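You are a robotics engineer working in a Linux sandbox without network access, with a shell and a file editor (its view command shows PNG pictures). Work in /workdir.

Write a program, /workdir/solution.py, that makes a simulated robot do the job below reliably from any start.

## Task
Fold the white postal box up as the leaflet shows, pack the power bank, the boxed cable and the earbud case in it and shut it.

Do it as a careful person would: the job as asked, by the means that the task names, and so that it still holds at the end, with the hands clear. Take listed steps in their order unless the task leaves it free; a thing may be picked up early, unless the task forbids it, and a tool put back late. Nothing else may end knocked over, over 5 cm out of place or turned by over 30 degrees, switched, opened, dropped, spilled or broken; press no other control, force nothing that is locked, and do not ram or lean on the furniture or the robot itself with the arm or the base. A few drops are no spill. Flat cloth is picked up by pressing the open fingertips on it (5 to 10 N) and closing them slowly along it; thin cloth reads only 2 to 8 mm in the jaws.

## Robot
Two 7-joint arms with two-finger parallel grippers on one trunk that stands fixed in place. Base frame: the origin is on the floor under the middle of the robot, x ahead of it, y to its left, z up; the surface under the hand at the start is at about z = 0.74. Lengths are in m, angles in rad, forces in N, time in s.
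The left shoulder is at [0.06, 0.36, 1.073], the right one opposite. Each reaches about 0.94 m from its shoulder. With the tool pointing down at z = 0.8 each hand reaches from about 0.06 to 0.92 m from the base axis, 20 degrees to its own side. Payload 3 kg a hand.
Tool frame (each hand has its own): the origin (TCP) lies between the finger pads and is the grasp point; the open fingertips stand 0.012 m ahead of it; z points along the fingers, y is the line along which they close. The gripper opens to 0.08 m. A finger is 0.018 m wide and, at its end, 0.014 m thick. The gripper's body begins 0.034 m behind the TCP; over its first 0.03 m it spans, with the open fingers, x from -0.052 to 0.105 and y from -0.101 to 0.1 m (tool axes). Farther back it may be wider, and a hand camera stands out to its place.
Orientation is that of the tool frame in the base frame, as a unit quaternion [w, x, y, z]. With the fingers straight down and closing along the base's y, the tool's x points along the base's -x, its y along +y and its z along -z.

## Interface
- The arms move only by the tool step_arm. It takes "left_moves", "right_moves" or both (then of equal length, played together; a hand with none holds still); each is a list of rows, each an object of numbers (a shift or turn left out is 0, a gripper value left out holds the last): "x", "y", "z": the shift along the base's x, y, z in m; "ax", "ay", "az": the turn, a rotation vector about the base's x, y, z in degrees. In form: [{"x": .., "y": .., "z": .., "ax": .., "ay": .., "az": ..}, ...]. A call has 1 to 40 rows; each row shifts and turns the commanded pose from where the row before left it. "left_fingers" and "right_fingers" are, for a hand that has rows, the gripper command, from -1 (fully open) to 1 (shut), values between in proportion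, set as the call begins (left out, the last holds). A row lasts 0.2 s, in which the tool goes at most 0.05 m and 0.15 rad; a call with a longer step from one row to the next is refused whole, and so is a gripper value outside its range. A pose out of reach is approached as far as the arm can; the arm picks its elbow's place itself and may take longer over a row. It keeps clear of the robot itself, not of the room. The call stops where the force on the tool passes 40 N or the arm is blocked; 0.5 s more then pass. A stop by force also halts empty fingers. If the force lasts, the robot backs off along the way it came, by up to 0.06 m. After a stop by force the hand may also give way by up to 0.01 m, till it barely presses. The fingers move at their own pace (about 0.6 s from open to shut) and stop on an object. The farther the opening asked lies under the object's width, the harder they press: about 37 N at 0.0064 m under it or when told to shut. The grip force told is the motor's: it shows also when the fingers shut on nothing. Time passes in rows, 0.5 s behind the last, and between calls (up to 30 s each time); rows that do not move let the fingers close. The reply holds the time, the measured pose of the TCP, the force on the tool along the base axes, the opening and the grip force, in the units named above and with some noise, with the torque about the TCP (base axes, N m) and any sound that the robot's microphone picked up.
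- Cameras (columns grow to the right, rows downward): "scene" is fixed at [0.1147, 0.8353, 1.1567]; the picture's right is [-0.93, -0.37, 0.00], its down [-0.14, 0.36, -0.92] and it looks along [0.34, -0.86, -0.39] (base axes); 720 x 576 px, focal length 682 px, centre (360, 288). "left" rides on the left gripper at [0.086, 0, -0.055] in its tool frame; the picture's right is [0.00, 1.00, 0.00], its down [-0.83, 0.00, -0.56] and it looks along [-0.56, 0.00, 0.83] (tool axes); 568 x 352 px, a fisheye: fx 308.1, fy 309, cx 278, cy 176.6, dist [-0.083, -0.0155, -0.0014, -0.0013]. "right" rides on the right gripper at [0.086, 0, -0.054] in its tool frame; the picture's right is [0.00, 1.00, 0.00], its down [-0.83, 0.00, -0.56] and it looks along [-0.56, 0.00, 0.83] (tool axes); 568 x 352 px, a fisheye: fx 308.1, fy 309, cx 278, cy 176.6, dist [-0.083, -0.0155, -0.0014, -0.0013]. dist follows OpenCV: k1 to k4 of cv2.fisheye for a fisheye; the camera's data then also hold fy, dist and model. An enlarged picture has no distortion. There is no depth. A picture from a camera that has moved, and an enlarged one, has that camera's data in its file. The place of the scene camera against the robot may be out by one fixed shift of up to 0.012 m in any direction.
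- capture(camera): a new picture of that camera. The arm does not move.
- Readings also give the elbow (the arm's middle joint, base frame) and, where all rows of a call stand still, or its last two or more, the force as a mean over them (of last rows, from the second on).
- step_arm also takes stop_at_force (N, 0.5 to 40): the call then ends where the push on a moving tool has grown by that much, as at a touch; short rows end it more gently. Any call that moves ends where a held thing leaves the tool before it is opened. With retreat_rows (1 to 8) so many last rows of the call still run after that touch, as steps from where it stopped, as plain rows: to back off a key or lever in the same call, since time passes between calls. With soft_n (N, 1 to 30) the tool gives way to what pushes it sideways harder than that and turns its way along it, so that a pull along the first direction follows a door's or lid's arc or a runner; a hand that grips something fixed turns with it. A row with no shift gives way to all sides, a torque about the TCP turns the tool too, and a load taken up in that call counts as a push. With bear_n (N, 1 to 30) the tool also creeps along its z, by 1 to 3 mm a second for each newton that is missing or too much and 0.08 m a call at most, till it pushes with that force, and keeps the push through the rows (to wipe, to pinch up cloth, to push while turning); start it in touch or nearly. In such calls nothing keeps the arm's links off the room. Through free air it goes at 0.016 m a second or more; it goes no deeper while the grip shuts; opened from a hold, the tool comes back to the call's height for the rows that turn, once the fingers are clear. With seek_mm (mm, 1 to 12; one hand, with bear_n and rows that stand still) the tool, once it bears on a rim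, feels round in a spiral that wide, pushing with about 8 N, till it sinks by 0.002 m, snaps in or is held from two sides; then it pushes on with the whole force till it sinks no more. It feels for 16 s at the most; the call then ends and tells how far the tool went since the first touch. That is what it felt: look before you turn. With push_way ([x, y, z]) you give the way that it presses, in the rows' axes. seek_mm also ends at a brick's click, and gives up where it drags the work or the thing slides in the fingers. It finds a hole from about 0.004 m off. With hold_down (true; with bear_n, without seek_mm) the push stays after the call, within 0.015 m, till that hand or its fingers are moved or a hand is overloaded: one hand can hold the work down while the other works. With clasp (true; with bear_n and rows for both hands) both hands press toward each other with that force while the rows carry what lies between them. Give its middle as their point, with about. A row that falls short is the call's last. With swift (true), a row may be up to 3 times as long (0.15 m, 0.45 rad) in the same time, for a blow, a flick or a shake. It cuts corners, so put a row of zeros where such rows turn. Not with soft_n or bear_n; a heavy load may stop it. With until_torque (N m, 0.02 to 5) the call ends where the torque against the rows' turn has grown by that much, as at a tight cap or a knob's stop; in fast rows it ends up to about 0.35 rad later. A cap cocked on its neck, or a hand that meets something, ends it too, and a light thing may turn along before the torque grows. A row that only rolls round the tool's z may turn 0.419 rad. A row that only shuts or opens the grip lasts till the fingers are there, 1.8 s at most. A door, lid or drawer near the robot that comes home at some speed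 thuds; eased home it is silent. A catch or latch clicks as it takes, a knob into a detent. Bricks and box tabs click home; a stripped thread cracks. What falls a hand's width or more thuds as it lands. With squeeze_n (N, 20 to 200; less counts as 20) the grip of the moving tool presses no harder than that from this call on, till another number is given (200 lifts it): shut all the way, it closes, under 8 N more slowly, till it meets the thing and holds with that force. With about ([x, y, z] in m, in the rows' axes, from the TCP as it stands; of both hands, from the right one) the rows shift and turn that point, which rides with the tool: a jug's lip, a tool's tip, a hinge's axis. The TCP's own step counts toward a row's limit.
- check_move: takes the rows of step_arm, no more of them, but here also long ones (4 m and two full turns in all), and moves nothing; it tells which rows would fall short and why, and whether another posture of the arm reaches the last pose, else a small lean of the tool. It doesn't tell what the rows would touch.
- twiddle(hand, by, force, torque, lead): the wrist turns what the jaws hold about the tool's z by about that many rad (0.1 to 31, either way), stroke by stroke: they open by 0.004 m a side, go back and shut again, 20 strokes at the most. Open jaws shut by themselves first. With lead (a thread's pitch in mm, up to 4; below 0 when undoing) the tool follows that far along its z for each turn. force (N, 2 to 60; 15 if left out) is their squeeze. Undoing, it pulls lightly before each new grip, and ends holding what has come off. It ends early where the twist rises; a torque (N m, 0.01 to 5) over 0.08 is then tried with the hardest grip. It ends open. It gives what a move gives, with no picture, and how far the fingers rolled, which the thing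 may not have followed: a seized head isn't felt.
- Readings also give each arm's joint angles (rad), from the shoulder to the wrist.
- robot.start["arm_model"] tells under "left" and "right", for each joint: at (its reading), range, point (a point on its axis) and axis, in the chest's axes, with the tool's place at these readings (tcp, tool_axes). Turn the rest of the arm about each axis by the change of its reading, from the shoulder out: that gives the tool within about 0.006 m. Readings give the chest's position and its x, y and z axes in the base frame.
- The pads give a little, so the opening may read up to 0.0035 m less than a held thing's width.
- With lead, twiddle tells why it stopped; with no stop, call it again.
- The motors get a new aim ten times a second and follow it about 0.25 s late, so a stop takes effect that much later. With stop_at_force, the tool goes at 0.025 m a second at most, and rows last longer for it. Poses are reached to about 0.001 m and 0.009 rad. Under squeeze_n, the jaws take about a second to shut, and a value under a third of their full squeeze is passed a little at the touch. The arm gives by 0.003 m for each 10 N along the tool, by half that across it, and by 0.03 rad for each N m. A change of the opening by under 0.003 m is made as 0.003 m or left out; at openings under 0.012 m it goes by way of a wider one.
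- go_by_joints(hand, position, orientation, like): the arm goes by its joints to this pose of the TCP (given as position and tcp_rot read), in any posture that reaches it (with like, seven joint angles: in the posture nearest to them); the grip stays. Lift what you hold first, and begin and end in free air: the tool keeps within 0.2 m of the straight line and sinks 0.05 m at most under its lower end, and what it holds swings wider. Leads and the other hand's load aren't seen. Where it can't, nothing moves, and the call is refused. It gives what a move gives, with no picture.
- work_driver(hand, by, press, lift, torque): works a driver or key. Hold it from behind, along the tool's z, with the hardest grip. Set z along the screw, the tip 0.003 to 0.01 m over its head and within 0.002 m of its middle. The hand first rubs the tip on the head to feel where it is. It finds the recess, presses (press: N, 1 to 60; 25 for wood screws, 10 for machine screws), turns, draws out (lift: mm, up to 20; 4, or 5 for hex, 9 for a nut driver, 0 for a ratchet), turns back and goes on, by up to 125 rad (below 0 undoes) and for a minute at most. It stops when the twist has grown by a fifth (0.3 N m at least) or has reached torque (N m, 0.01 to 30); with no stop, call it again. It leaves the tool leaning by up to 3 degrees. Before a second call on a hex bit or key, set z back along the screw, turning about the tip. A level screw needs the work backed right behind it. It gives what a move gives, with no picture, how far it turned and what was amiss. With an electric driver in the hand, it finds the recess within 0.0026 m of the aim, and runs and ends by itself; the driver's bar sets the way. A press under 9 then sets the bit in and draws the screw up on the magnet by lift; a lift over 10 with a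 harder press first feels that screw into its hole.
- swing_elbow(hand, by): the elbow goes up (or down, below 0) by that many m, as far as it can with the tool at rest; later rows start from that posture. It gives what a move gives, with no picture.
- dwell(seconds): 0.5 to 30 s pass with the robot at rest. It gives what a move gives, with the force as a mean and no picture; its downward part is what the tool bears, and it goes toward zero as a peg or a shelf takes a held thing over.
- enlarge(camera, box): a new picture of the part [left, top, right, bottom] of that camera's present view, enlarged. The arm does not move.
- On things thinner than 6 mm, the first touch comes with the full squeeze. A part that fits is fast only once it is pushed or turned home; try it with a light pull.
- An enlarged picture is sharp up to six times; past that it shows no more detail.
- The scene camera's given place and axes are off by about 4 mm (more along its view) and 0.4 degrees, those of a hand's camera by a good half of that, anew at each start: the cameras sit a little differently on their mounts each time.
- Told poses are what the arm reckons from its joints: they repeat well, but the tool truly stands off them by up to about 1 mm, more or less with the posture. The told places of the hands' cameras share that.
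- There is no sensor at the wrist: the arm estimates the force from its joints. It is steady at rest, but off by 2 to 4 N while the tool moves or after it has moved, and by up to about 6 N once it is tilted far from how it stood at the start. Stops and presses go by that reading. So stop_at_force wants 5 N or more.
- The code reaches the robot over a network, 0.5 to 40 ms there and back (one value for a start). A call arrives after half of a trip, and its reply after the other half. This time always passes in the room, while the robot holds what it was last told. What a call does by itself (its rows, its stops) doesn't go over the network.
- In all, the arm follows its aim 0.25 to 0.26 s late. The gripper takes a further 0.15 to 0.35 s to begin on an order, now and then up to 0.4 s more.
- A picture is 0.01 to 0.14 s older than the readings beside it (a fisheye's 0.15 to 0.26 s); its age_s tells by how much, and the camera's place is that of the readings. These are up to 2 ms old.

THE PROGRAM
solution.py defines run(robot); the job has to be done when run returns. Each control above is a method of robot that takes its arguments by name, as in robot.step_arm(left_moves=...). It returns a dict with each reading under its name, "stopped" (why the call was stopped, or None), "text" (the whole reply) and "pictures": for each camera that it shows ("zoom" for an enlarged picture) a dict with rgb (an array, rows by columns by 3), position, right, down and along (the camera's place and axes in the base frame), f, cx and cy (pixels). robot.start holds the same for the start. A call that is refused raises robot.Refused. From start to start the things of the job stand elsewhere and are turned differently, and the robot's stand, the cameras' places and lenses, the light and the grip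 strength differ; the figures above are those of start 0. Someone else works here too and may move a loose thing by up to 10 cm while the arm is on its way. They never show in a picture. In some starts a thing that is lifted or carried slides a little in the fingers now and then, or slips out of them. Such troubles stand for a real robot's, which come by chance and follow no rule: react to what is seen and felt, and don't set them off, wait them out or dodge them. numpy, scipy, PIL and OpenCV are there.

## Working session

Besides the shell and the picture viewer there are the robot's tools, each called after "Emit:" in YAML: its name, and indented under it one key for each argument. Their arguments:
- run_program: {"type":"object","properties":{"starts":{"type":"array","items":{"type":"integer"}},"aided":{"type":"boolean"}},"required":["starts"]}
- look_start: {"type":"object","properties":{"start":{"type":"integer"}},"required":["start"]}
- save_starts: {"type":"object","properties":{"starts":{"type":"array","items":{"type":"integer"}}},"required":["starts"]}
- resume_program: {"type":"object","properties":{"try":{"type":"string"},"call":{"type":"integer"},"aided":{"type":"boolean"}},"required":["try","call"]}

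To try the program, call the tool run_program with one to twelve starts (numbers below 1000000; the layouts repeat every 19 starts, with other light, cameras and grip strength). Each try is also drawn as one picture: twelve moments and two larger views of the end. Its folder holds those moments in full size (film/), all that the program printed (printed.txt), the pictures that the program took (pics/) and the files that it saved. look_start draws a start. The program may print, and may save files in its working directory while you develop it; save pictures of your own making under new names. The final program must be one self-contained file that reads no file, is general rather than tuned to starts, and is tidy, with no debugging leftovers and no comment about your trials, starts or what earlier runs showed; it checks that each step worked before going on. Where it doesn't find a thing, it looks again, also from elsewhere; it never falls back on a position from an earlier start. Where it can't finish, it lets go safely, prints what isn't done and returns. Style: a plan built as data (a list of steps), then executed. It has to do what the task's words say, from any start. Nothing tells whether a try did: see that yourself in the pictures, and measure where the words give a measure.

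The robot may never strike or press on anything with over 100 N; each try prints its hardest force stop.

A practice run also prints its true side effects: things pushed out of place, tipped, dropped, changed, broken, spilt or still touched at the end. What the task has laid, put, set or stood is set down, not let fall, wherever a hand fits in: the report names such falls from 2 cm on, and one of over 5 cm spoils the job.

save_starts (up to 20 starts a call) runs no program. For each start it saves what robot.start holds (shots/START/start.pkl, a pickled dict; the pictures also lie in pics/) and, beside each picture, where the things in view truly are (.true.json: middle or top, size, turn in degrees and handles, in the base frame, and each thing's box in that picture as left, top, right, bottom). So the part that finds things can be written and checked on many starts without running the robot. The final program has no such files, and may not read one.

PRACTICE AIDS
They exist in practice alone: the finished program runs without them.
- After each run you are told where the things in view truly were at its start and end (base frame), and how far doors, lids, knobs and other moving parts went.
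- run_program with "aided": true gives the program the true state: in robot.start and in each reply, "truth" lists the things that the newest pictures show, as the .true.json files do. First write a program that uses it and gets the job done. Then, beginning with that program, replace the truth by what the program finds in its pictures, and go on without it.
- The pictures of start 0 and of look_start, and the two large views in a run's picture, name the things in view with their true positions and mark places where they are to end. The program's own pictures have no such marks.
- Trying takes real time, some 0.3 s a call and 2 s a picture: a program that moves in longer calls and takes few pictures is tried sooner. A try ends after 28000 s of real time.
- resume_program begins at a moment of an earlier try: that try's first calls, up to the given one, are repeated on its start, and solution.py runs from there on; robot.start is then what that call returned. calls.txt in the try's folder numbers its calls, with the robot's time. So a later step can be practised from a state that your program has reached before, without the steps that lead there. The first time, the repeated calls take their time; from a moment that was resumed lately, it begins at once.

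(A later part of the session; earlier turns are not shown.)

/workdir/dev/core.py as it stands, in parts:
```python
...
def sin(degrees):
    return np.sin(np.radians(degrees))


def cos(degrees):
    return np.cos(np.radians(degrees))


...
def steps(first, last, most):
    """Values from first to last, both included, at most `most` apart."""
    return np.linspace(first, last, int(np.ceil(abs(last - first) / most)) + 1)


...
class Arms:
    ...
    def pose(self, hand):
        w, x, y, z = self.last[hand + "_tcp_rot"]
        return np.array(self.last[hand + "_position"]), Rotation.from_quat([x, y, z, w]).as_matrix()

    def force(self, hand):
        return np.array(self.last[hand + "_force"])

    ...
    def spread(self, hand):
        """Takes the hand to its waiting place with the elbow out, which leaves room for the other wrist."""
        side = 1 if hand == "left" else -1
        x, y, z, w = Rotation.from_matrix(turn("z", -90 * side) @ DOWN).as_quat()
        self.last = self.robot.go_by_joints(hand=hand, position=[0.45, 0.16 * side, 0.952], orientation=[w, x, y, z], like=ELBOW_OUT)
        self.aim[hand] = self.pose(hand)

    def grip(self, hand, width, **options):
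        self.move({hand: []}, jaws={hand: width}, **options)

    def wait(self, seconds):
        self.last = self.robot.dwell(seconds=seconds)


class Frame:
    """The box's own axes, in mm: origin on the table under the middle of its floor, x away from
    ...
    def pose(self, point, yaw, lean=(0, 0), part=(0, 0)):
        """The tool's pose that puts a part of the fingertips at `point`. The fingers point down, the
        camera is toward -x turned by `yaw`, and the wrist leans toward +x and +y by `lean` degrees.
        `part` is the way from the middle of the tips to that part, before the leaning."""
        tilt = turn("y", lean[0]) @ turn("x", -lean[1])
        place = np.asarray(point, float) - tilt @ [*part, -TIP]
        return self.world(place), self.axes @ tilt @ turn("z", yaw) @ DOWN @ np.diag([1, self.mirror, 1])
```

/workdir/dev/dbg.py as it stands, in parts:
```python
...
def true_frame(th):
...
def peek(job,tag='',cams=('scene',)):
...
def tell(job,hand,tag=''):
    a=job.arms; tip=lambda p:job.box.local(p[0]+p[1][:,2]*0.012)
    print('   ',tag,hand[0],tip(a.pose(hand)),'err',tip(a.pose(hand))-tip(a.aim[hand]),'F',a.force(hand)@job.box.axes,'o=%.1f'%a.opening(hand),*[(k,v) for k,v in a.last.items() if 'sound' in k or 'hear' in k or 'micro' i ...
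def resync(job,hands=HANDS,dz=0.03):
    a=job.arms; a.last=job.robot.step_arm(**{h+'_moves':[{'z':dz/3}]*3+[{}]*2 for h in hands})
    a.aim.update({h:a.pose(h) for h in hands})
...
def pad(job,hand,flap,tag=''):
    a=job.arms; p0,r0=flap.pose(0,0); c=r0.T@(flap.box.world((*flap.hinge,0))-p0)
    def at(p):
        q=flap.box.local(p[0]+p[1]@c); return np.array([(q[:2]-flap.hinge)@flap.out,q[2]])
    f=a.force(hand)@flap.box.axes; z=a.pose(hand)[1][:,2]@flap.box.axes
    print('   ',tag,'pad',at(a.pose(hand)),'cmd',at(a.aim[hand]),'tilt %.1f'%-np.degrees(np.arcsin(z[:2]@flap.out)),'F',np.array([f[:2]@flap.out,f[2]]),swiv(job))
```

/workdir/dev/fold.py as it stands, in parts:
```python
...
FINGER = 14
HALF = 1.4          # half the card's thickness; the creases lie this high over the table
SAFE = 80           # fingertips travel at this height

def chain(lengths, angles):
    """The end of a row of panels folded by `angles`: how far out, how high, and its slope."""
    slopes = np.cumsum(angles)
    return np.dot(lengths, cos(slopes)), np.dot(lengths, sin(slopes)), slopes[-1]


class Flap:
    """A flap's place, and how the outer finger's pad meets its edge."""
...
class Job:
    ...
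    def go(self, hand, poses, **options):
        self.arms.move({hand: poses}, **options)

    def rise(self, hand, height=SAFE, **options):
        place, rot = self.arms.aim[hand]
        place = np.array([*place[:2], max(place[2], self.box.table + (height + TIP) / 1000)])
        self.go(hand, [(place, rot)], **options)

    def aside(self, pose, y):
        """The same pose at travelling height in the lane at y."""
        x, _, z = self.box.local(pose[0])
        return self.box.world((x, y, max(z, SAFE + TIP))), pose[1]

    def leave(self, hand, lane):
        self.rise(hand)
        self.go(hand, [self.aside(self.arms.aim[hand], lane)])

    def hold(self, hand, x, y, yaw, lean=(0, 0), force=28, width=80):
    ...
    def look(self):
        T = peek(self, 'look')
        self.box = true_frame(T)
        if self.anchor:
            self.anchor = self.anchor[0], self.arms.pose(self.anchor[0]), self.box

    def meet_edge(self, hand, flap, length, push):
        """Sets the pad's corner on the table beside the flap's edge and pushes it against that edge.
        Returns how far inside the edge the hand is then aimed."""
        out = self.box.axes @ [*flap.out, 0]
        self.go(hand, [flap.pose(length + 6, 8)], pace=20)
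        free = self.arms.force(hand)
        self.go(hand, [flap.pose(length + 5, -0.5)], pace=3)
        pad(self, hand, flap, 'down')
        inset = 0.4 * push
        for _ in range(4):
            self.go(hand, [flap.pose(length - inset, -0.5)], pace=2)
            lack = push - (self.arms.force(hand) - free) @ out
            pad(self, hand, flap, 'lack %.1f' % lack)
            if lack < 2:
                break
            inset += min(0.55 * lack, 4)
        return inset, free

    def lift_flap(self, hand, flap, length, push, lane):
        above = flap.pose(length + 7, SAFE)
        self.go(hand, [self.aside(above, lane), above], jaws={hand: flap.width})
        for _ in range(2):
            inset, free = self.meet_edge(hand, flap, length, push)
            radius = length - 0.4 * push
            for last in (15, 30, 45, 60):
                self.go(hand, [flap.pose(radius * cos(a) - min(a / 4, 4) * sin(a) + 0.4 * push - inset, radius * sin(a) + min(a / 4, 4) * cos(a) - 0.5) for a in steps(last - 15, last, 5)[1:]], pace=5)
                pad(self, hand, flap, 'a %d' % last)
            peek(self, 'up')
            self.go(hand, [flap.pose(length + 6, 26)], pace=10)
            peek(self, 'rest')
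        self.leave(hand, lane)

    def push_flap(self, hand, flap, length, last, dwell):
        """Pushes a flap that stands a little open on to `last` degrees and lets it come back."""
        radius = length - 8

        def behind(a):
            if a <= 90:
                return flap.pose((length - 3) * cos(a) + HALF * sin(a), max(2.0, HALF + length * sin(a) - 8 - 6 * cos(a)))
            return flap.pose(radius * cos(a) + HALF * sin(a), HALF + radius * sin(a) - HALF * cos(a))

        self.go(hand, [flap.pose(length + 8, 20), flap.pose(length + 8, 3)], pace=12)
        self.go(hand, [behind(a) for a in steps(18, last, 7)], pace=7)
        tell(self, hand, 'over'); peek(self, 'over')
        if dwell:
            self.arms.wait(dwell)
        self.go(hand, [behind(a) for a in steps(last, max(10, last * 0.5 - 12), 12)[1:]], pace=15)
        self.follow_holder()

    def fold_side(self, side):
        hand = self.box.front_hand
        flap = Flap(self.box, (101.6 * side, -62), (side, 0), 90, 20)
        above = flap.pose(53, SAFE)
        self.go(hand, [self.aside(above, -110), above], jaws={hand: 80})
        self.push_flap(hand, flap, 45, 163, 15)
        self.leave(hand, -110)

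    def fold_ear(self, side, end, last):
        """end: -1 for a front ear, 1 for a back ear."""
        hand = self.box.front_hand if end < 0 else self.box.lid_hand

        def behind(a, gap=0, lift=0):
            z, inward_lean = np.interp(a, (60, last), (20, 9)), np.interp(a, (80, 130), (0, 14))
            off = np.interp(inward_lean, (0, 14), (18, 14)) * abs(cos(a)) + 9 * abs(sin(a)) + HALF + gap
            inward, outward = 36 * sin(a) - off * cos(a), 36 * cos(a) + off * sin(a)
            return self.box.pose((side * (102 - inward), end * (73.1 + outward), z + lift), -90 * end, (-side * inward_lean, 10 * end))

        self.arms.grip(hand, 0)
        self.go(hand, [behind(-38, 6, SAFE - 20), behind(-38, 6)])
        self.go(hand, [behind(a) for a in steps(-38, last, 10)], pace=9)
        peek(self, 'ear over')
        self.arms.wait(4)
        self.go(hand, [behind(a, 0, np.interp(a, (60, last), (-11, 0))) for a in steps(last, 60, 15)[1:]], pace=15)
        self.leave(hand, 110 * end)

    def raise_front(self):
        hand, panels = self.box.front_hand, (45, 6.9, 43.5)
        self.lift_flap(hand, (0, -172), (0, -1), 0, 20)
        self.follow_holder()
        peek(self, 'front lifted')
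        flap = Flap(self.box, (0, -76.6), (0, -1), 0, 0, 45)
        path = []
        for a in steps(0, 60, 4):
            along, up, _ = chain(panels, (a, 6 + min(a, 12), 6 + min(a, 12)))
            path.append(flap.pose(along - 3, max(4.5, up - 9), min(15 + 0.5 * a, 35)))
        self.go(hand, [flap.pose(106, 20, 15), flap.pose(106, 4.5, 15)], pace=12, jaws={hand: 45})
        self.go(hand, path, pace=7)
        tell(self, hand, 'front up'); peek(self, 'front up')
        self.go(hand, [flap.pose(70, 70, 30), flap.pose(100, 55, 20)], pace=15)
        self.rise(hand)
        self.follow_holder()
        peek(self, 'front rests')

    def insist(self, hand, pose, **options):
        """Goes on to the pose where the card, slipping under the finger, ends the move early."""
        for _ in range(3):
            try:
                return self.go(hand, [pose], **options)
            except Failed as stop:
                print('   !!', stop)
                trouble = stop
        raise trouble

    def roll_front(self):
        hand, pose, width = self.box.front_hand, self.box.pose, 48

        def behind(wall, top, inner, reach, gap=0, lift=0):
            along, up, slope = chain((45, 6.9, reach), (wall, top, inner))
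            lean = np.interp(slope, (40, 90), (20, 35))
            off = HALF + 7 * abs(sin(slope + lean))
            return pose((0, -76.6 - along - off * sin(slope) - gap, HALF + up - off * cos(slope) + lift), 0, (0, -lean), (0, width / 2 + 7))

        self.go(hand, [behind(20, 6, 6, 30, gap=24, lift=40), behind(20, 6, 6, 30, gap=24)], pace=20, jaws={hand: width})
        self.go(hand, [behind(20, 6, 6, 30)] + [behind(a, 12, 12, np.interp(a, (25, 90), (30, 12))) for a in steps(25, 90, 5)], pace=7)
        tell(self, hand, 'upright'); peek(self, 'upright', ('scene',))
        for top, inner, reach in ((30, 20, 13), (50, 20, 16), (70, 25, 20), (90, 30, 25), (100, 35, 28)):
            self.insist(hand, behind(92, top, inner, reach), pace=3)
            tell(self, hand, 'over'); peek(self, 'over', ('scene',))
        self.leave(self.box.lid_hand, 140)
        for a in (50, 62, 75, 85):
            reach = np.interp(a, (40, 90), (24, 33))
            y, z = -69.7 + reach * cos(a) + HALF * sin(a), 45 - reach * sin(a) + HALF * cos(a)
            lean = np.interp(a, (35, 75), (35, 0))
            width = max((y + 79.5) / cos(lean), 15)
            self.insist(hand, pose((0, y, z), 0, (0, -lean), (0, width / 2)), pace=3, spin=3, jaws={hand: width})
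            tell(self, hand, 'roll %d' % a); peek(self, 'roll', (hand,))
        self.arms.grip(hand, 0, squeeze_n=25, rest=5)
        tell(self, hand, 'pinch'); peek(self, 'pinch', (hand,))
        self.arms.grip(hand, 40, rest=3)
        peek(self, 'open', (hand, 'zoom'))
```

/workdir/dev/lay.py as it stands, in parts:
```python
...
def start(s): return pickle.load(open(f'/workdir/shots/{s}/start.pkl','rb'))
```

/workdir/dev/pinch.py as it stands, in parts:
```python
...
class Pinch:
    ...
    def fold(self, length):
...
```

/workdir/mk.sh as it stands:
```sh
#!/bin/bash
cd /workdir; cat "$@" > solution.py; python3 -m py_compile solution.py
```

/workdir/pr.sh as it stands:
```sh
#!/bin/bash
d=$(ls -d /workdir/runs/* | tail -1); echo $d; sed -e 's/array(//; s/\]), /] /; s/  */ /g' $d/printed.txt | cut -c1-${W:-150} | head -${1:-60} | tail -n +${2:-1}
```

```bash
cd /workdir && python3 - <<'EOF'
s=open('/workdir/dev/fold.py').read()
a=s.index('    def meet_edge('); b=s.index('    def push_flap(')
new='''    def meet_edge(self, hand, flap, length, push):
        """Sets the pad's corner on the table beside the flap's edge and pushes it against that edge.
        Returns how far inside the edge the hand is then aimed, and the force read in free air."""
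        out = self.box.axes @ [*flap.out, 0]
        self.go(hand, [flap.pose(length + 6, 8)], pace=20)
        free = self.arms.force(hand)
        self.go(hand, [flap.pose(length + 5, -0.5)], pace=3)
        inset = 0.5 * push
        for _ in range(5):
            self.go(hand, [flap.pose(length - inset, -0.5)], pace=2)
            lack = push - (self.arms.force(hand) - free) @ out
            if lack < 2:
                break
            inset += min(0.55 * lack, 4)
        pad(self, hand, flap, 'lack %.1f' % lack)
        return inset, free

    def lift_flap(self, hand, flap, length, push, last, tilt=3.5):
        """Pushes the pad against the flap's edge and takes that edge up with it by friction."""
        inset, free = self.meet_edge(hand, flap, length, push)
        radius, path = length - 0.45 * push, []
        for a in steps(0, last, 220 / length)[1:]:
            lead = min(a / 4, 4)
            path.append(flap.pose(radius * cos(a) - lead * sin(a) + 0.45 * push - inset, radius * sin(a) + lead * cos(a) - 0.5,
                                  np.interp(a, (25, last), (3.5, tilt))))
        self.go(hand, path, pace=6)
        pad(self, hand, flap, 'up'); peek(self, 'up')
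        self.go(hand, [flap.pose(length + 6, 0.6 * length, tilt)], pace=10)
        self.rise(hand)

    def lift_side(self, side):
        hand = self.box.front_hand
        flap = Flap(self.box, (101.6 * side, -32), (side, 0), 90, 22)
        above = flap.pose(51, SAFE)
        self.go(hand, [self.aside(above, -120), above], jaws={hand: 80})
        self.lift_flap(hand, flap, 45, 14, 60)
        self.leave(hand, -120)

'''
s=s[:a]+new+s[b:]
a=s.index('    def raise_front('); b=s.index('    def insist(')
s=s[:a]+'''    def lift_front(self):
        hand = self.box.front_hand
        flap = Flap(self.box, (18, -76.6), (0, -1), 0, 22, 60)
        self.go(hand, [flap.pose(102, SAFE)], jaws={hand: 60})
        self.lift_flap(hand, flap, 95.4, 11, 72, 30)

'''+s[b:]
s=s.replace('''        self.go(hand, [flap.pose(length + 8, 20), flap.pose(length + 8, 3)], pace=12)
        self.go(hand, [behind(a) for a in steps(18, last, 7)], pace=7)''','''        self.go(hand, [flap.pose(length + 8, 20), flap.pose(length + 6, 3)], pace=15)
        self.go(hand, [behind(a) for a in steps(18, last, 7)], pace=7)''')
s=s.replace("(101.6 * side, -62)","(101.6 * side, -52)")
open('/workdir/dev/fold.py','w').write(s)
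EOF
cat > dev/e6.py <<'EOF'

def run(robot):
    j=Job(robot); j.box=true_frame({t['name']:t for t in robot.start['truth']}); b=j.box
    W,L=b.front_hand,b.lid_hand
    j.arms.spread('right'); j.arms.spread('left')
    j.hold(L,0,28,-90,(0,20),force=30); j.look()
    for s in (1,-1):
        j.lift_side(s); j.look()
    j.rise(L,20)
    j.hold(L,0,45,-90,(0,4),force=30); j.look()
    for s in (1,-1):
        j.fold_side(s); peek(j,'side')
    j.look()
    for s in (1,-1):
        j.fold_ear(s,-1,155); peek(j,'ear')
    j.look(); print('CALL',j.arms.last['clock'],j.box.x,j.box.y,j.box.yaw)
    j.go(W,[j.box.pose((0,-170,SAFE),90),j.box.pose((0,-170,SAFE),0)])
    j.lift_front(); j.look(); print('CALL',j.arms.last['clock'],j.box.x,j.box.y,j.box.yaw)
EOF
./mk.sh dev/core.py dev/dbg.py dev/fold.py dev/e6.py
```

```text
(no output)
```

Emit:
run_program:
  starts: [5]
  aided: true

```text
start 5: the program crashed; ended at 115 s after 59 calls; force stops 1, the hardest at 40 N; side effects: post box right front ear is still touched; picture: runs/043_start5/film.png
truly, at the start (base frame, m): white postal box middle [0.451, 0.046, 0.741], turned 2.0 degrees; power bank middle [0.5, 0.49, 0.75], turned 94.0 degrees; white postal box inside top [0.451, 0.047, 0.743], turned 2.0 degrees; boxed cable middle [0.575, -0.237, 0.75], turned 54.0 degrees; earbud case middle [0.457, -0.36, 0.75], turned -166.0 degrees; white postal box right lid wing middle [0.558, 0.246, 0.741], turned to 0.0 degrees (shut 90.0, open 0.0); box leaflet middle [0.844, 0.251, 0.873], turned -95.0 degrees; white postal box inner wall middle [0.457, -0.105, 0.741], turned to 0.0 degrees (shut 90.0, open 0.0); white postal box right back ear middle [0.572, 0.149, 0.741], turned to 0.0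 degrees (shut 90.0, open 0.0); white postal box wall top middle [0.456, -0.079, 0.741], turned to -0.0 degrees (shut 90.0, open 0.0); white postal box right front ear middle [0.579, -0.052, 0.741], turned to -0.0 degrees (shut 90.0, open 0.0); white postal box front wall middle [0.455, -0.054, 0.741], turned to -0.0 degrees (shut 90.0, open 0.0); white postal box lid middle [0.444, 0.239, 0.741], turned to 0.0 degrees (shut 90.0, open 0.0); white postal box lid flap middle [0.441, 0.328, 0.741], turned to 0.0 degrees (shut 90.0, open 0.0); white postal box back wall middle [0.448, 0.145, 0.741], turned to -0.0 degrees (shut 90.0, open 0.0); white postal box right side middle [0.575, 0.05, 0.741], turned to 0.0 degrees (shut 90.0, open 0.0)
truly, at the end (base frame, m): white postal box middle [0.432, 0.069, 0.742], turned -4.0 degrees; power bank middle [0.5, 0.49, 0.75], turned 94.0 degrees; white postal box inside top [0.432, 0.07, 0.743], turned -4.0 degrees; boxed cable middle [0.575, -0.237, 0.75], turned 54.0 degrees; earbud case middle [0.457, -0.36, 0.75], turned -166.0 degrees; white postal box right front ear middle [0.519, -0.039, 0.764], turned to 10.4 degrees (shut 90.0, open 0.0); white postal box back wall middle [0.439, 0.168, 0.742], turned to -0.0 degrees (shut 90.0, open 0.0); white postal box right side middle [0.531, 0.061, 0.764], turned to 94.1 degrees (shut 90.0, open 0.0); white postal box wall top middle [0.422, -0.056, 0.742], turned to 0.3 degrees (shut 90.0, open 0.0); white postal box front wall middle [0.424, -0.031, 0.742], turned to 0.2 degrees (shut 90.0, open 0.0); white postal box left side middle [0.332, 0.076, 0.764], turned to 94.1 degrees (shut 90.0, open 0.0); white postal box right back ear middle [0.553, 0.153, 0.765], turned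 to -37.3 degrees (shut 90.0, open 0.0); white postal box inner wall middle [0.42, -0.082, 0.742], turned to 1.3 degrees (shut 90.0, open 0.0); white postal box left back ear middle [0.323, 0.17, 0.765], turned to -38.9 degrees (shut 90.0, open 0.0); white postal box lid middle [0.446, 0.261, 0.741], turned to -0.0 degrees (shut 90.0, open 0.0); white postal box left front ear middle [0.307, -0.018, 0.765], turned to -38.9 degrees (shut 90.0, open 0.0)
truly, parts that move: white postal box right lid wing turns from 90 (shut) to 0 (open) degrees: 0 at the start, 0 to 0 on the way, 0 at the end; white postal box inner wall turns from 90 (shut) to 0 (open) degrees: 0 at the start, 0 to 1.3 on the way, 1.3 at the end; white postal box right back ear turns from 90 (shut) to 0 (open) degrees: 0 at the start, -66.7 to 0 on the way, -37.3 at the end; white postal box wall top turns from 90 (shut) to 0 (open) degrees: -0 at the start, -0 to 0.3 on the way, 0.3 at the end; white postal box right front ear turns from 90 (shut) to 0 (open) degrees: -0 at the start, -66.7 to 10.5 on the way, 10.4 at the end; white postal box front wall turns from 90 (shut) to 0 (open) degrees: -0 at the start, -0 to 0.2 on the way, 0.2 at the end; white postal box lid turns from 90 (shut) to 0 (open) degrees: 0 at the start, 0 to 0 on the way, -0 at the end; white postal box lid flap turns from 90 (shut) to 0 (open) degrees: 0 at the start, 0 to 0 on the way, 0 at the end
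    hold l [ 0.2 28.1  5.9] err [ 0.7 -1.5  9.8] F [-1.7  0.9 28.9] o=79.9
  ## look t=12 (array([-0.1, -0.5,  1. ]), 2.0, 0) 
    lack -0.2 pad [41.2  1.5] cmd [35.6 -0.5] tilt 2.3 F [14.1  0.3] [36, 51]
    up pad [17.9 40.4] cmd [12.8 35. ] tilt 1.8 F [9.6 8.4] [36, 49]
  ## up t=23 (array([-3.3,  0.7,  1. ]), 1.0, 0) rside=61
  ## look t=27 (array([-3.3,  0.7,  1. ]), 1.0, 0) rside=27
    lack 0.5 pad [42.9  1. ] cmd [34.5 -0.5] tilt 2.4 F [13.1  7. ] [36, 9]
    up pad [21.  37.4] cmd [11.7 35. ] tilt 2.1 F [14.7 13.1] [36, 23]
  ## up t=38 (array([4.6, 1.4, 1. ]), 2.0, 0) lside=54 rside=27
  ## look t=42 (array([4.6, 1.4, 1. ]), 2.0, 0) rside=27 lside=23
    hold l [-0.2 45.1  3.6] err [ 0.9 -2.2 10.2] F [ 1.4  0.3 27.5] o=79.9
  ## look t=48 (array([-1. ,  0.5,  1. ]), 2.0, 0) rside=27 lside=23
    over r [ 31.  -44.4  28.2] err [ 4.1 -0.4  9.2] F [ 7.5 -1.8 18.2] o=79.9
  ## over t=57 (array([-0.8, -0.3,  1. ]), 2.0, 0) rside=145 rfear=-22 rbear=-22 lside=23
  ## side t=77 (array([-0.3, -0.5,  1. ]), 2.0, 0) rfear=-37 rside=94 rbear=-37 lside=23
    over r [-31.3 -44.4  26.5] err [-4.5 -0.4  7.6] F [-4.5 -2.8 24.7] o=79.9
  ## over t=88 (array([ 0.7, -0.5,  1. ]), 2.0, 0) lside=147 lfear=-26 lbear=-26 rside=94 rbear=-37 rfear=-37
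  ## side t=107 (array([ 0.2, -0.6,  1. ]), 2.0, 0) lfear=-39 rside=94 lside=94 rbear=-37 lbear=-39 rfear=-37
  ## look t=107 (array([ 0.2, -0.6,  1. ]), 2.0, 0) lfear=-39 rside=94 lside=94 rbear=-37 lbear=-39 rfear=-37
Traceback (most recent call last):
  File "solution.py", line 388, in run
    j.fold_ear(s,-1,155); peek(j,'ear')
    ~~~~~~~~~~^^^^^^^^^^
  File "solution.py", line 325, in fold_ear
    self.go(hand, [behind(a) for a in steps(-38, last, 10)], pace=9)
    ~~~~~~~^^^^^^^^^^^^^^^^^^^^^^^^^^^^^^^^^^^^^^^^^^^^^^^^^^^^^^^^^
  File "solution.py", line 207, in go
    self.arms.move({hand: poses}, **options)
    ~~~~~~~~~~~~~~^^^^^^^^^^^^^^^^^^^^^^^^^^
  File "solution.py", line 85, in move
    raise Failed("the arm stopped: %s" % trouble)
<run_path>.Failed: the arm stopped: stopped in row 16 (left hand): the force on the tool passed its limit at 40 N (the readings are from after the stop); the commanded pose is now the measured one
```

```bash
cd /workdir && ./pr.sh 10
```

```text
/workdir/runs/043_start5
 hold l [ 0.2 28.1 5.9] err [ 0.7 -1.5 9.8] F [-1.7 0.9 28.9] o=79.9
 ## look t=12 ([-0.1, -0.5, 1. ] 2.0, 0) 
 lack -0.2 pad [41.2 1.5] cmd [35.6 -0.5] tilt 2.3 F [14.1 0.3] [36, 51]
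 up pad [17.9 40.4] cmd [12.8 35. ] tilt 1.8 F [9.6 8.4] [36, 49]
 ## up t=23 ([-3.3, 0.7, 1. ] 1.0, 0) rside=61
 ## look t=27 ([-3.3, 0.7, 1. ] 1.0, 0) rside=27
 lack 0.5 pad [42.9 1. ] cmd [34.5 -0.5] tilt 2.4 F [13.1 7. ] [36, 9]
 up pad [21. 37.4] cmd [11.7 35. ] tilt 2.1 F [14.7 13.1] [36, 23]
 ## up t=38 ([4.6, 1.4, 1. ] 2.0, 0) lside=54 rside=27
 ## look t=42 ([4.6, 1.4, 1. ] 2.0, 0) rside=27 lside=23
```

```bash
cd /workdir && python3 - <<'EOF'
s=open('/workdir/dev/fold.py').read()
a=s.index('    def fold_ear('); b=s.index('    def lift_front(')
s=s[:a]+'''    def fold_ear(self, side, end, last=163):
        """end: -1 for a front ear, 1 for a back ear. The shut fingers lean away from the ear, so
        that they push it low down and don't tip the side that it hangs on."""
        hand = self.box.front_hand

        def behind(a, gap=0, z=11):
            off = 8.7 * abs(cos(a)) + 13 * abs(sin(a)) + HALF + gap
            inward, outward = 36 * sin(a) - off * cos(a), 36 * cos(a) + off * sin(a)
            return self.box.pose((side * (101.6 - inward), end * (73.1 + outward), z), 0, (side * 6 * cos(a), end * 17 * max(sin(a), 0)))

        self.go(hand, [behind(-40, 4, SAFE)], jaws={hand: 0})
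        self.go(hand, [behind(-40, 4)], pace=25)
        self.go(hand, [behind(a) for a in steps(-40, last, 10)], pace=9)
        tell(self, hand, 'ear'); peek(self, 'ear over')
        self.arms.wait(6)
        self.go(hand, [behind(a) for a in steps(last, 65, 15)[1:]], pace=15)
        self.rise(hand)

'''+s[b:]
s=s.replace("45, 163, 15)","45, 158, 15)")
open('/workdir/dev/fold.py','w').write(s)
EOF
cat > dev/e13.py <<'EOF'

def run(robot):
    j=Job(robot); b=j.box=Frame(0.4545,0.046,2); W,L=b.front_hand,b.lid_hand
    resync(j,(L,),0.03); j.look()
    j.hold(L,0,45,-90,(0,4),force=30); j.look()
    for s in (1,-1):
        j.fold_side(s); peek(j,'side')
    j.rise(L)
    j.hold(L,0,105,-90,(0,4),force=20); j.look()
    j.go(W,[j.box.pose((0,-130,SAFE),90),j.box.pose((0,-130,SAFE),0)])
    for s in (1,-1):
        j.fold_ear(s,-1); peek(j,'ear')
    j.leave(W,-170); j.rise(L)
    j.hold(L,0,35,-90,(0,4),force=30); j.look(); print('CALL',j.arms.last['clock'],j.box.x,j.box.y,j.box.yaw)
    j.lift_front(); j.look(); print('CALL',j.arms.last['clock'],j.box.x,j.box.y,j.box.yaw)
EOF
./mk.sh dev/core.py dev/dbg.py dev/fold.py dev/e13.py; sed -n 26,34p runs/043_start5/calls.txt
```

```text
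26 37.8 s capture
27 39.3 s step_arm
28 40.3 s step_arm
29 41.1 s step_arm
30 42.2 s step_arm
31 42.2 s capture
32 43.0 s step_arm
33 44.5 s step_arm
34 46.3 s step_arm
```

Emit:
resume_program:
  try: "043_start5"
  call: 31
  aided: true

```text
start 5: the program ran to its end; ended at 175 s after 65 calls; force stops 0; side effects: post box is still touched; picture: runs/044_start5/film.png
truly, at the start (base frame, m): white postal box middle [0.451, 0.046, 0.741], turned 2.0 degrees; power bank middle [0.5, 0.49, 0.75], turned 94.0 degrees; white postal box inside top [0.451, 0.047, 0.743], turned 2.0 degrees; boxed cable middle [0.575, -0.237, 0.75], turned 54.0 degrees; earbud case middle [0.457, -0.36, 0.75], turned -166.0 degrees; white postal box right lid wing middle [0.558, 0.246, 0.741], turned to 0.0 degrees (shut 90.0, open 0.0); box leaflet middle [0.844, 0.251, 0.873], turned -95.0 degrees; white postal box inner wall middle [0.457, -0.105, 0.741], turned to 0.0 degrees (shut 90.0, open 0.0); white postal box right back ear middle [0.572, 0.149, 0.741], turned to 0.0 degrees (shut 90.0, open 0.0); white postal box wall top middle [0.456, -0.079, 0.741], turned to -0.0 degrees (shut 90.0, open 0.0); white postal box right front ear middle [0.579, -0.052, 0.741], turned to -0.0 degrees (shut 90.0, open 0.0); white postal box front wall middle [0.455, -0.054, 0.741], turned to -0.0 degrees (shut 90.0, open 0.0); white postal box lid middle [0.444, 0.239, 0.741], turned to 0.0 degrees (shut 90.0, open 0.0); white postal box lid flap middle [0.441, 0.328, 0.741], turned to 0.0 degrees (shut 90.0, open 0.0); white postal box back wall middle [0.448, 0.145, 0.741], turned to -0.0 degrees (shut 90.0, open 0.0); white postal box right side middle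 [0.575, 0.05, 0.741], turned to 0.0 degrees (shut 90.0, open 0.0)
truly, at the end (base frame, m): white postal box middle [0.451, 0.047, 0.741], turned 2.0 degrees; power bank middle [0.5, 0.49, 0.75], turned 94.0 degrees; white postal box inside top [0.451, 0.049, 0.743], turned 2.0 degrees; boxed cable middle [0.575, -0.237, 0.75], turned 54.0 degrees; white postal box back wall middle [0.447, 0.146, 0.741], turned to 0.1 degrees (shut 90.0, open 0.0); white postal box inner wall middle [0.457, -0.103, 0.742], turned to -0.6 degrees (shut 90.0, open 0.0); white postal box wall top middle [0.456, -0.078, 0.742], turned to -0.8 degrees (shut 90.0, open 0.0); white postal box front wall middle [0.455, -0.052, 0.742], turned to 1.1 degrees (shut 90.0, open 0.0); white postal box right side middle [0.555, 0.051, 0.764], turned to 84.6 degrees (shut 90.0, open 0.0); white postal box left side middle [0.348, 0.043, 0.764], turned to 86.9 degrees (shut 90.0, open 0.0); white postal box right front ear middle [0.529, -0.02, 0.767], turned to 95.2 degrees (shut 90.0, open 0.0); white postal box right back ear middle [0.559, 0.149, 0.763], turned to -18.0 degrees (shut 90.0, open 0.0); white postal box left front ear middle [0.38, -0.026, 0.765], turned to 95.9 degrees (shut 90.0, open 0.0); white postal box left back ear middle [0.332, 0.138, 0.763], turned to -30.5 degrees (shut 90.0, open 0.0); white postal box lid middle [0.444, 0.24, 0.742], turned to -0.0 degrees (shut 90.0, open 0.0); white postal box right lid wing middle [0.558, 0.248, 0.742], turned to 0.0 degrees (shut 90.0, open 0.0)
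truly, parts that move: white postal box right lid wing turns from 90 (shut) to 0 (open) degrees: 0 at the start, 0 to 0 on the way, 0 at the end; white postal box inner wall turns from 90 (shut) to 0 (open) degrees: 0 at the start, -0.6 to 0 on the way, -0.6 at the end; white postal box right back ear turns from 90 (shut) to 0 (open) degrees: 0 at the start, -36.7 to 0 on the way, -18 at the end; white postal box wall top turns from 90 (shut) to 0 (open) degrees: -0 at the start, -0.8 to -0 on the way, -0.8 at the end; white postal box right front ear turns from 90 (shut) to 0 (open) degrees: -0 at the start, -36.8 to 162 on the way, 95.2 at the end; white postal box front wall turns from 90 (shut) to 0 (open) degrees: -0 at the start, -0 to 1.1 on the way, 1.1 at the end; white postal box lid turns from 90 (shut) to 0 (open) degrees: 0 at the start, 0 to 0.1 on the way, -0 at the end; white postal box lid flap turns from 90 (shut) to 0 (open) degrees: 0 at the start, 0 to 0 on the way, 0 at the end
  ## look t=44 (array([-2.5,  1.1,  2. ]), 2.0, 0) lside=23 rside=27
    hold l [ 0.2 45.1  3.5] err [ 1.3 -0.9  9.9] F [-1.3  4.7 27.9] o=79.9
  ## look t=48 (array([0.3, 0.4, 1. ]), 2.0, 0) rside=27 lside=23
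    over r [ 32.3 -42.6  29.1] err [4.3 1.4 7.2] F [ 6.  -1.9 14.4] o=79.9
  ## over t=57 (array([ 0.2, -0.5,  1. ]), 2.0, 0) rside=143 rfear=-16 rbear=-16 lside=23
  ## side t=77 (array([ 0.4, -0.2,  1. ]), 2.0, 0) rfear=-18 rside=88 rbear=-18 lside=23
    over r [-31.9 -42.9  27.6] err [-3.9  1.1  5.7] F [-6.7 -1.9 19.2] o=79.9
  ## over t=87 (array([ 0.4, -0.2,  1. ]), 2.0, 0) lside=145 lfear=-22 lbear=-22 rside=88 rbear=-18 rfear=-18
  ## side t=106 (array([-0.1,  0.2,  1. ]), 2.0, 0) lfear=-30 lside=92 rside=88 rbear=-18 lbear=-30 rfear=-18
    hold l [  0.  104.8   3.7] err [ 1.7 -1.   6.5] F [-0.2  0.5 18.7] o=79.9
  ## look t=112 (array([-1.1,  1.2,  1. ]), 2.0, 0) lfear=-30 rbear=-18 lbear=-30 lside=92 rside=88
    ear r [ 77.7 -41.6  11.4] err [-0.4  1.   0.4] F [-1.4 -0.8 -0.6] o=0.0
  ## ear over t=124 (array([-0.5,  0.5,  1. ]), 2.0, 0) rfear=162 rside=86 rbear=-18 lbear=-30 lside=92
  ## ear t=133 (array([-0.5,  0.5,  1. ]), 2.0, 0) rfear=95 rbear=-18 lbear=-30 rside=85 lside=92
    ear r [-78.3 -41.2  11.7] err [-0.2  1.4  0.7] F [-1.7  0.2 -2.2] o=0.0
  ## ear over t=141 (array([-0.5,  0.5,  1. ]), 2.0, 0) lfear=163 lside=88 rbear=-18 lbear=-30
  ## ear t=151 (array([-0.5,  0.5,  1. ]), 2.0, 0) lfear=96 rbear=-18 lbear=-30 lside=87
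    hold l [ 0.2 34.4  3.5] err [ 1.2 -1.8 10.7] F [ 0.5  3.5 29.5] o=79.9
  ## look t=159 (array([-0.5,  0.5,  1. ]), 2.0, 0) rside=85 lside=87 lfear=96 rbear=-18 rfear=95 lbear=-30
CALL 158.8 0.45105535432607263 0.04655239577309804 2.0323821595560396
    lack 0.2 pad [93.3  1.1] cmd [88.7 -0.5] tilt 2.5 F [11.4  4.7] [33, 29]
    up pad [21.6 87.1] cmd [22.4 86.8] tilt 29.9 F [ 0.2 -2.3] [33, 51]
  ## up t=172 (array([-0. ,  0.4,  1. ]), 2.0, 0) rfear=95 rside=85 lside=87 fwall=1 lfear=96 rbear=-18 lbear=-30
  ## look t=175 (array([-0. ,  0.4,  1. ]), 2.0, 0) fwall=1 rside=85 lside=87 rfear=95 rbear=-18 lfear=96 lbear=-30
CALL 175.3 0.4509826033015266 0.047299648990921594 2.2920739989029038
```

```bash
cd /workdir && grep -n "158\.\|159\." runs/044_start5/calls.txt; cat > dev/e14.py <<'EOF'

def run(robot):
    j=Job(robot); b=j.box=Frame(0.45105535,0.0465524,2.032); W,L=b.front_hand,b.lid_hand
    flap = Flap(b, (18, -76.6), (0, -1), 0, 22, 60); length=95.4; push=11
    j.go(W, [flap.pose(102, SAFE)], jaws={W: 60})
    inset, free = j.meet_edge(W, flap, length, push); peek(j,'met',(W,))
    radius = length - 0.45 * push
    for a in (2,4,7,10,15,20,30,40):
        lead = min(a / 4, 4)
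        j.go(W,[flap.pose(radius * cos(a) - lead * sin(a) + 0.45 * push - inset, radius * sin(a) + lead * cos(a) - 0.5)],pace=6)
        pad(j,W,flap,str(a)); peek(j,'',(W,))
EOF
./mk.sh dev/core.py dev/dbg.py dev/fold.py dev/e14.py
```

```text
85:85 158.8 s step_arm
86:86 158.8 s capture
```

Emit:
resume_program:
  try: "044_start5"
  call: 86
  aided: true

```text
start 5: the program crashed; ended at 172 s after 19 calls; force stops 1, the hardest at 40 N; side effects: post box is still touched; picture: runs/045_start5/film.png
truly, at the start (base frame, m): white postal box middle [0.451, 0.046, 0.741], turned 2.0 degrees; power bank middle [0.5, 0.49, 0.75], turned 94.0 degrees; white postal box inside top [0.451, 0.047, 0.743], turned 2.0 degrees; boxed cable middle [0.575, -0.237, 0.75], turned 54.0 degrees; earbud case middle [0.457, -0.36, 0.75], turned -166.0 degrees; white postal box right lid wing middle [0.558, 0.246, 0.741], turned to 0.0 degrees (shut 90.0, open 0.0); box leaflet middle [0.844, 0.251, 0.873], turned -95.0 degrees; white postal box inner wall middle [0.457, -0.105, 0.741], turned to 0.0 degrees (shut 90.0, open 0.0); white postal box right back ear middle [0.572, 0.149, 0.741], turned to 0.0 degrees (shut 90.0, open 0.0); white postal box wall top middle [0.456, -0.079, 0.741], turned to -0.0 degrees (shut 90.0, open 0.0); white postal box right front ear middle [0.579, -0.052, 0.741], turned to -0.0 degrees (shut 90.0, open 0.0); white postal box front wall middle [0.455, -0.054, 0.741], turned to -0.0 degrees (shut 90.0, open 0.0); white postal box lid middle [0.444, 0.239, 0.741], turned to 0.0 degrees (shut 90.0, open 0.0); white postal box lid flap middle [0.441, 0.328, 0.741], turned to 0.0 degrees (shut 90.0, open 0.0);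 white postal box back wall middle [0.448, 0.145, 0.741], turned to -0.0 degrees (shut 90.0, open 0.0); white postal box right side middle [0.575, 0.05, 0.741], turned to 0.0 degrees (shut 90.0, open 0.0)
truly, at the end (base frame, m): white postal box middle [0.45, 0.048, 0.741], turned 2.0 degrees; power bank middle [0.5, 0.49, 0.75], turned 94.0 degrees; white postal box inside top [0.45, 0.05, 0.743], turned 2.0 degrees; boxed cable middle [0.575, -0.237, 0.75], turned 54.0 degrees; earbud case middle [0.457, -0.36, 0.75], turned -166.0 degrees; white postal box wall top middle [0.455, -0.077, 0.742], turned to -0.8 degrees (shut 90.0, open 0.0); white postal box back wall middle [0.447, 0.147, 0.742], turned to 0.0 degrees (shut 90.0, open 0.0); white postal box inner wall middle [0.456, -0.103, 0.742], turned to -0.5 degrees (shut 90.0, open 0.0); white postal box front wall middle [0.454, -0.051, 0.742], turned to 1.0 degrees (shut 90.0, open 0.0); white postal box right front ear middle [0.528, -0.02, 0.767], turned to 95.2 degrees (shut 90.0, open 0.0); white postal box right side middle [0.554, 0.052, 0.764], turned to 84.6 degrees (shut 90.0, open 0.0); white postal box left side middle [0.348, 0.044, 0.764], turned to 86.9 degrees (shut 90.0, open 0.0); white postal box left front ear middle [0.379, -0.025, 0.765], turned to 95.9 degrees (shut 90.0, open 0.0); white postal box right back ear middle [0.558, 0.149, 0.763], turned to -18.0 degrees (shut 90.0, open 0.0); white postal box left back ear middle [0.331, 0.139, 0.763], turned to -30.5 degrees (shut 90.0, open 0.0); white postal box lid middle [0.443, 0.241, 0.742], turned to -0.0 degrees (shut 90.0, open 0.0)
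truly, parts that move: white postal box right lid wing turns from 90 (shut) to 0 (open) degrees: 0 at the start, 0 to 0 on the way, 0 at the end; white postal box inner wall turns from 90 (shut) to 0 (open) degrees: 0 at the start, -0.5 to 10.3 on the way, -0.5 at the end; white postal box right back ear turns from 90 (shut) to 0 (open) degrees: 0 at the start, -36.7 to 0 on the way, -18 at the end; white postal box wall top turns from 90 (shut) to 0 (open) degrees: -0 at the start, -0.8 to 11.4 on the way, -0.8 at the end; white postal box right front ear turns from 90 (shut) to 0 (open) degrees: -0 at the start, -36.8 to 162 on the way, 95.2 at the end; white postal box front wall turns from 90 (shut) to 0 (open) degrees: -0 at the start, -0 to 10.4 on the way, 1 at the end; white postal box lid turns from 90 (shut) to 0 (open) degrees: 0 at the start, 0 to 0.1 on the way, -0 at the end; white postal box lid flap turns from 90 (shut) to 0 (open) degrees: 0 at the start, 0 to 0 on the way, 0 at the end
    lack -0.3 pad [93.4  1.2] cmd [87.8 -0.5] tilt 2.7 F [11.4  5.7] [33, 30]
  ## met t=165 (array([-0. ,  0.4,  1. ]), 2.0, 0) rfear=95 rside=85 lside=87 lfear=96 rbear=-18 lbear=-30
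    2 pad [93.5  3.2] cmd [87.7  3.2] tilt 2.8 F [ 8.7 -1.7] [33, 30]
  ##  t=166 (array([-0. ,  0.4,  1. ]), 2.0, 0) fwall=1 rfear=95 rside=85 lside=87 lfear=96 rbear=-18 lbear=-30
    4 pad [92.8  6.5] cmd [87.5  6.8] tilt 2.8 F [11.3 -2.5] [33, 30]
  ##  t=167 (array([-0. ,  0.4,  1. ]), 2.0, 0) wtop=1 fwall=2 rfear=95 rside=85 lside=87 lfear=96 rbear=-18 lbear=-30
    7 pad [92.1 12.5] cmd [86.9 12.3] tilt 2.9 F [ 9.9 -1.6] [33, 29]
  ##  t=168 (array([-0. ,  0.4,  1. ]), 2.0, 0) iwall=3 wtop=3 fwall=4 rfear=95 rside=85 lside=87 lfear=96 rbear=-18 lbear=-30
    10 pad [91.1 18.4] cmd [86.  17.7] tilt 2.9 F [10.1  0.4] [33, 28]
  ##  t=168 (array([-0. ,  0.4,  1. ]), 2.0, 0) iwall=5 wtop=6 fwall=5 rfear=95 rside=85 lside=87 lfear=96 rbear=-18 lbear=-30
    15 pad [88.4 27.3] cmd [83.8 26.5] tilt 3.1 F [9.2 0.4] [33, 28]
  ##  t=169 (array([-0. ,  0.4,  1. ]), 2.0, 0) iwall=8 wtop=9 fwall=8 rfear=95 rside=85 lside=87 lfear=96 rbear=-18 lbear=-30
    20 pad [85.3 34.4] cmd [81.  34.2] tilt 3.0 F [ 9.3 -1. ] [33, 27]
  ##  t=170 (array([-0. ,  0.4,  1. ]), 2.0, 0) iwall=10 wtop=11 fwall=10 rfear=95 rside=85 lside=87 lfear=96 rbear=-18 lbear=-30
Traceback (most recent call last):
  File "solution.py", line 383, in run
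    j.go(W,[flap.pose(radius * cos(a) - lead * sin(a) + 0.45 * push - inset, radius * sin(a) + lead * cos(a) - 0.5)],pace=6)
    ~~~~^^^^^^^^^^^^^^^^^^^^^^^^^^^^^^^^^^^^^^^^^^^^^^^^^^^^^^^^^^^^^^^^^^^^^^^^^^^^^^^^^^^^^^^^^^^^^^^^^^^^^^^^^^^^^^^^^^^^
  File "solution.py", line 207, in go
    self.arms.move({hand: poses}, **options)
    ~~~~~~~~~~~~~~^^^^^^^^^^^^^^^^^^^^^^^^^^
  File "solution.py", line 85, in move
    raise Failed("the arm stopped: %s" % trouble)
<run_path>.Failed: the arm stopped: stopped in row 3 (left hand): the force on the tool passed its limit at 40 N (the readings are from after the stop); the commanded pose is now the measured one
```

```bash
cd /workdir && python3 - <<'EOF'
s=open('/workdir/dev/fold.py').read()
a=s.index('    def lift_flap('); b=s.index('    def lift_side(')
s=s[:a]+'''    def lift_flap(self, hand, flap, edges, push):
        """Pushes the pad against the flap's edge and takes it along `edges` by friction."""
        length = edges[0][0]
        inset, free = self.meet_edge(hand, flap, length, push)
        give, path = 0.45 * push, []
        for along, up, slope in edges[1:]:
            lead = min(slope / 4, 4)
            path.append(flap.pose(along - give * cos(slope) - lead * sin(slope) + give - inset, up - give * sin(slope) + lead * cos(slope) - 0.5))
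        self.go(hand, path, pace=6)
        pad(self, hand, flap, 'up'); peek(self, 'up')
        self.go(hand, [flap.pose(length + 6, 0.7 * up)], pace=10)

'''+s[b:]
s=s.replace("self.lift_flap(hand, flap, 45, 14, 60)","self.lift_flap(hand, flap, [chain([45], [a]) for a in steps(0, 60, 5)], 14)")
a=s.index('    def lift_front('); b=s.index('    def insist(')
s=s[:a]+'''    def lift_front(self):
        hand = self.box.front_hand
        flap = Flap(self.box, (18, -76.6), (0, -1), 0, 22, 60)
        self.go(hand, [flap.pose(102, SAFE)], jaws={hand: 60})
        self.lift_flap(hand, flap, [chain(FRONT, (min(0.8 * a, 10), a, min(a, 16))) for a in steps(0, 48, 3)], 13)

    def raise_front(self):
        hand = self.box.front_hand
        flap = Flap(self.box, (0, -76.6), (0, -1), 0, 0, 45)
        path = []
        for a in steps(0, 84, 4):
            along, up, _ = chain(FRONT, (a, 18 + min(a, 10), 3 + min(a, 10)))
            path.append(flap.pose(along - np.interp(a, (20, 60), (3, -2)), max(4.5, up - 9), min(15 + 0.5 * a, 35)))
        self.go(hand, [flap.pose(104, 30, 15), flap.pose(104, 4.5, 15)], pace=12, jaws={hand: 45})
        self.go(hand, path, pace=7)
        pad(self, hand, flap, 'front up'); peek(self, 'front up')
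        self.go(hand, [flap.pose(40, 80, 35), flap.pose(85, 65, 35)], pace=15)
        peek(self, 'front rests')

'''+s[b:]
a=s.index('    def roll_front(')
s=s[:a]+'''    def roll_front(self):
        """The inner finger pushes the inner wall up, over the ears and down, and the outer one
        then brings the front wall back upright against it."""
        hand = self.box.front_hand

        def press(angles, reach, tilt, width=None, gap=0, ahead=0):
            along, up, slope = chain((*FRONT[:2], reach), angles)
            off = HALF + gap + FINGER * max(0, sin(slope + tilt))
            along, up = along + off * sin(slope), up - off * cos(slope)
            if width is None:
                width = (HALF - along * sin(angles[0]) + up * cos(angles[0])) / sin(angles[0] + tilt)
            return self.box.pose((0, -76.6 - along + ahead, HALF + up), 0, (0, -tilt), (0, width / 2)), width

        start = press((42, 20, 4), 22, 35, 36, gap=14)[0]
        self.go(hand, [self.aside(start, -200)], jaws={hand: 36})
        self.go(hand, [start], pace=20)
        self.go(hand, [press((a, 26, 12), 20, 35, 36)[0] for a in steps(42, 90, 6)], pace=7)
        tell(self, hand, 'upright'); peek(self, 'upright')
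        for angles in ((88, 45, 15), (80, 65, 16), (70, 85, 16), (62, 100, 16), (58, 108, 16)):
            self.insist(hand, press(angles, 20, 33, 36, gap=-3)[0], pace=3)
            tell(self, hand, 'over'); peek(self, 'over')
        for angles, tilt in (((70, 100, 16), 28), ((82, 94, 18), 18), ((92, 90, 25), 8), ((92, 90, 45), 4), ((92, 90, 62), 3), ((92, 90, 76), 2), ((92, 90, 88), 1)):
            pose, width = press(angles, 21, tilt, gap=-3, ahead=np.interp(angles[0], (70, 92), (0, 4)))
            self.insist(hand, pose, pace=3, spin=3, jaws={hand: width})
            tell(self, hand, 'roll %.0f' % width); peek(self, 'roll')
        self.arms.grip(hand, 40, rest=3)
        peek(self, 'open', (hand, 'zoom'))
'''
s=s.replace("SAFE = 80 ","FRONT = (45, 6.9, 43.5)         # front wall, wall top and inner wall\nSAFE = 80 ").replace("last=163","last=154").replace("45, 158, 15)","45, 161, 15)")
open('/workdir/dev/fold.py','w').write(s)
EOF
cat > dev/e14.py <<'EOF'

def run(robot):
    j=Job(robot); b=j.box=Frame(0.45105535,0.0465524,2.032); W,L=b.front_hand,b.lid_hand
    j.lift_front(); j.look(); j.raise_front()
    j.rise(W); resync(j,(L,),0.03)
    j.hold(L,0,66,-90,(0,4),force=30); j.look(); print('CALL',j.arms.last['clock'],j.box.x,j.box.y,j.box.yaw)
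    j.roll_front()
EOF
./mk.sh dev/core.py dev/dbg.py dev/fold.py dev/e14.py
```

```text
(no output)
```

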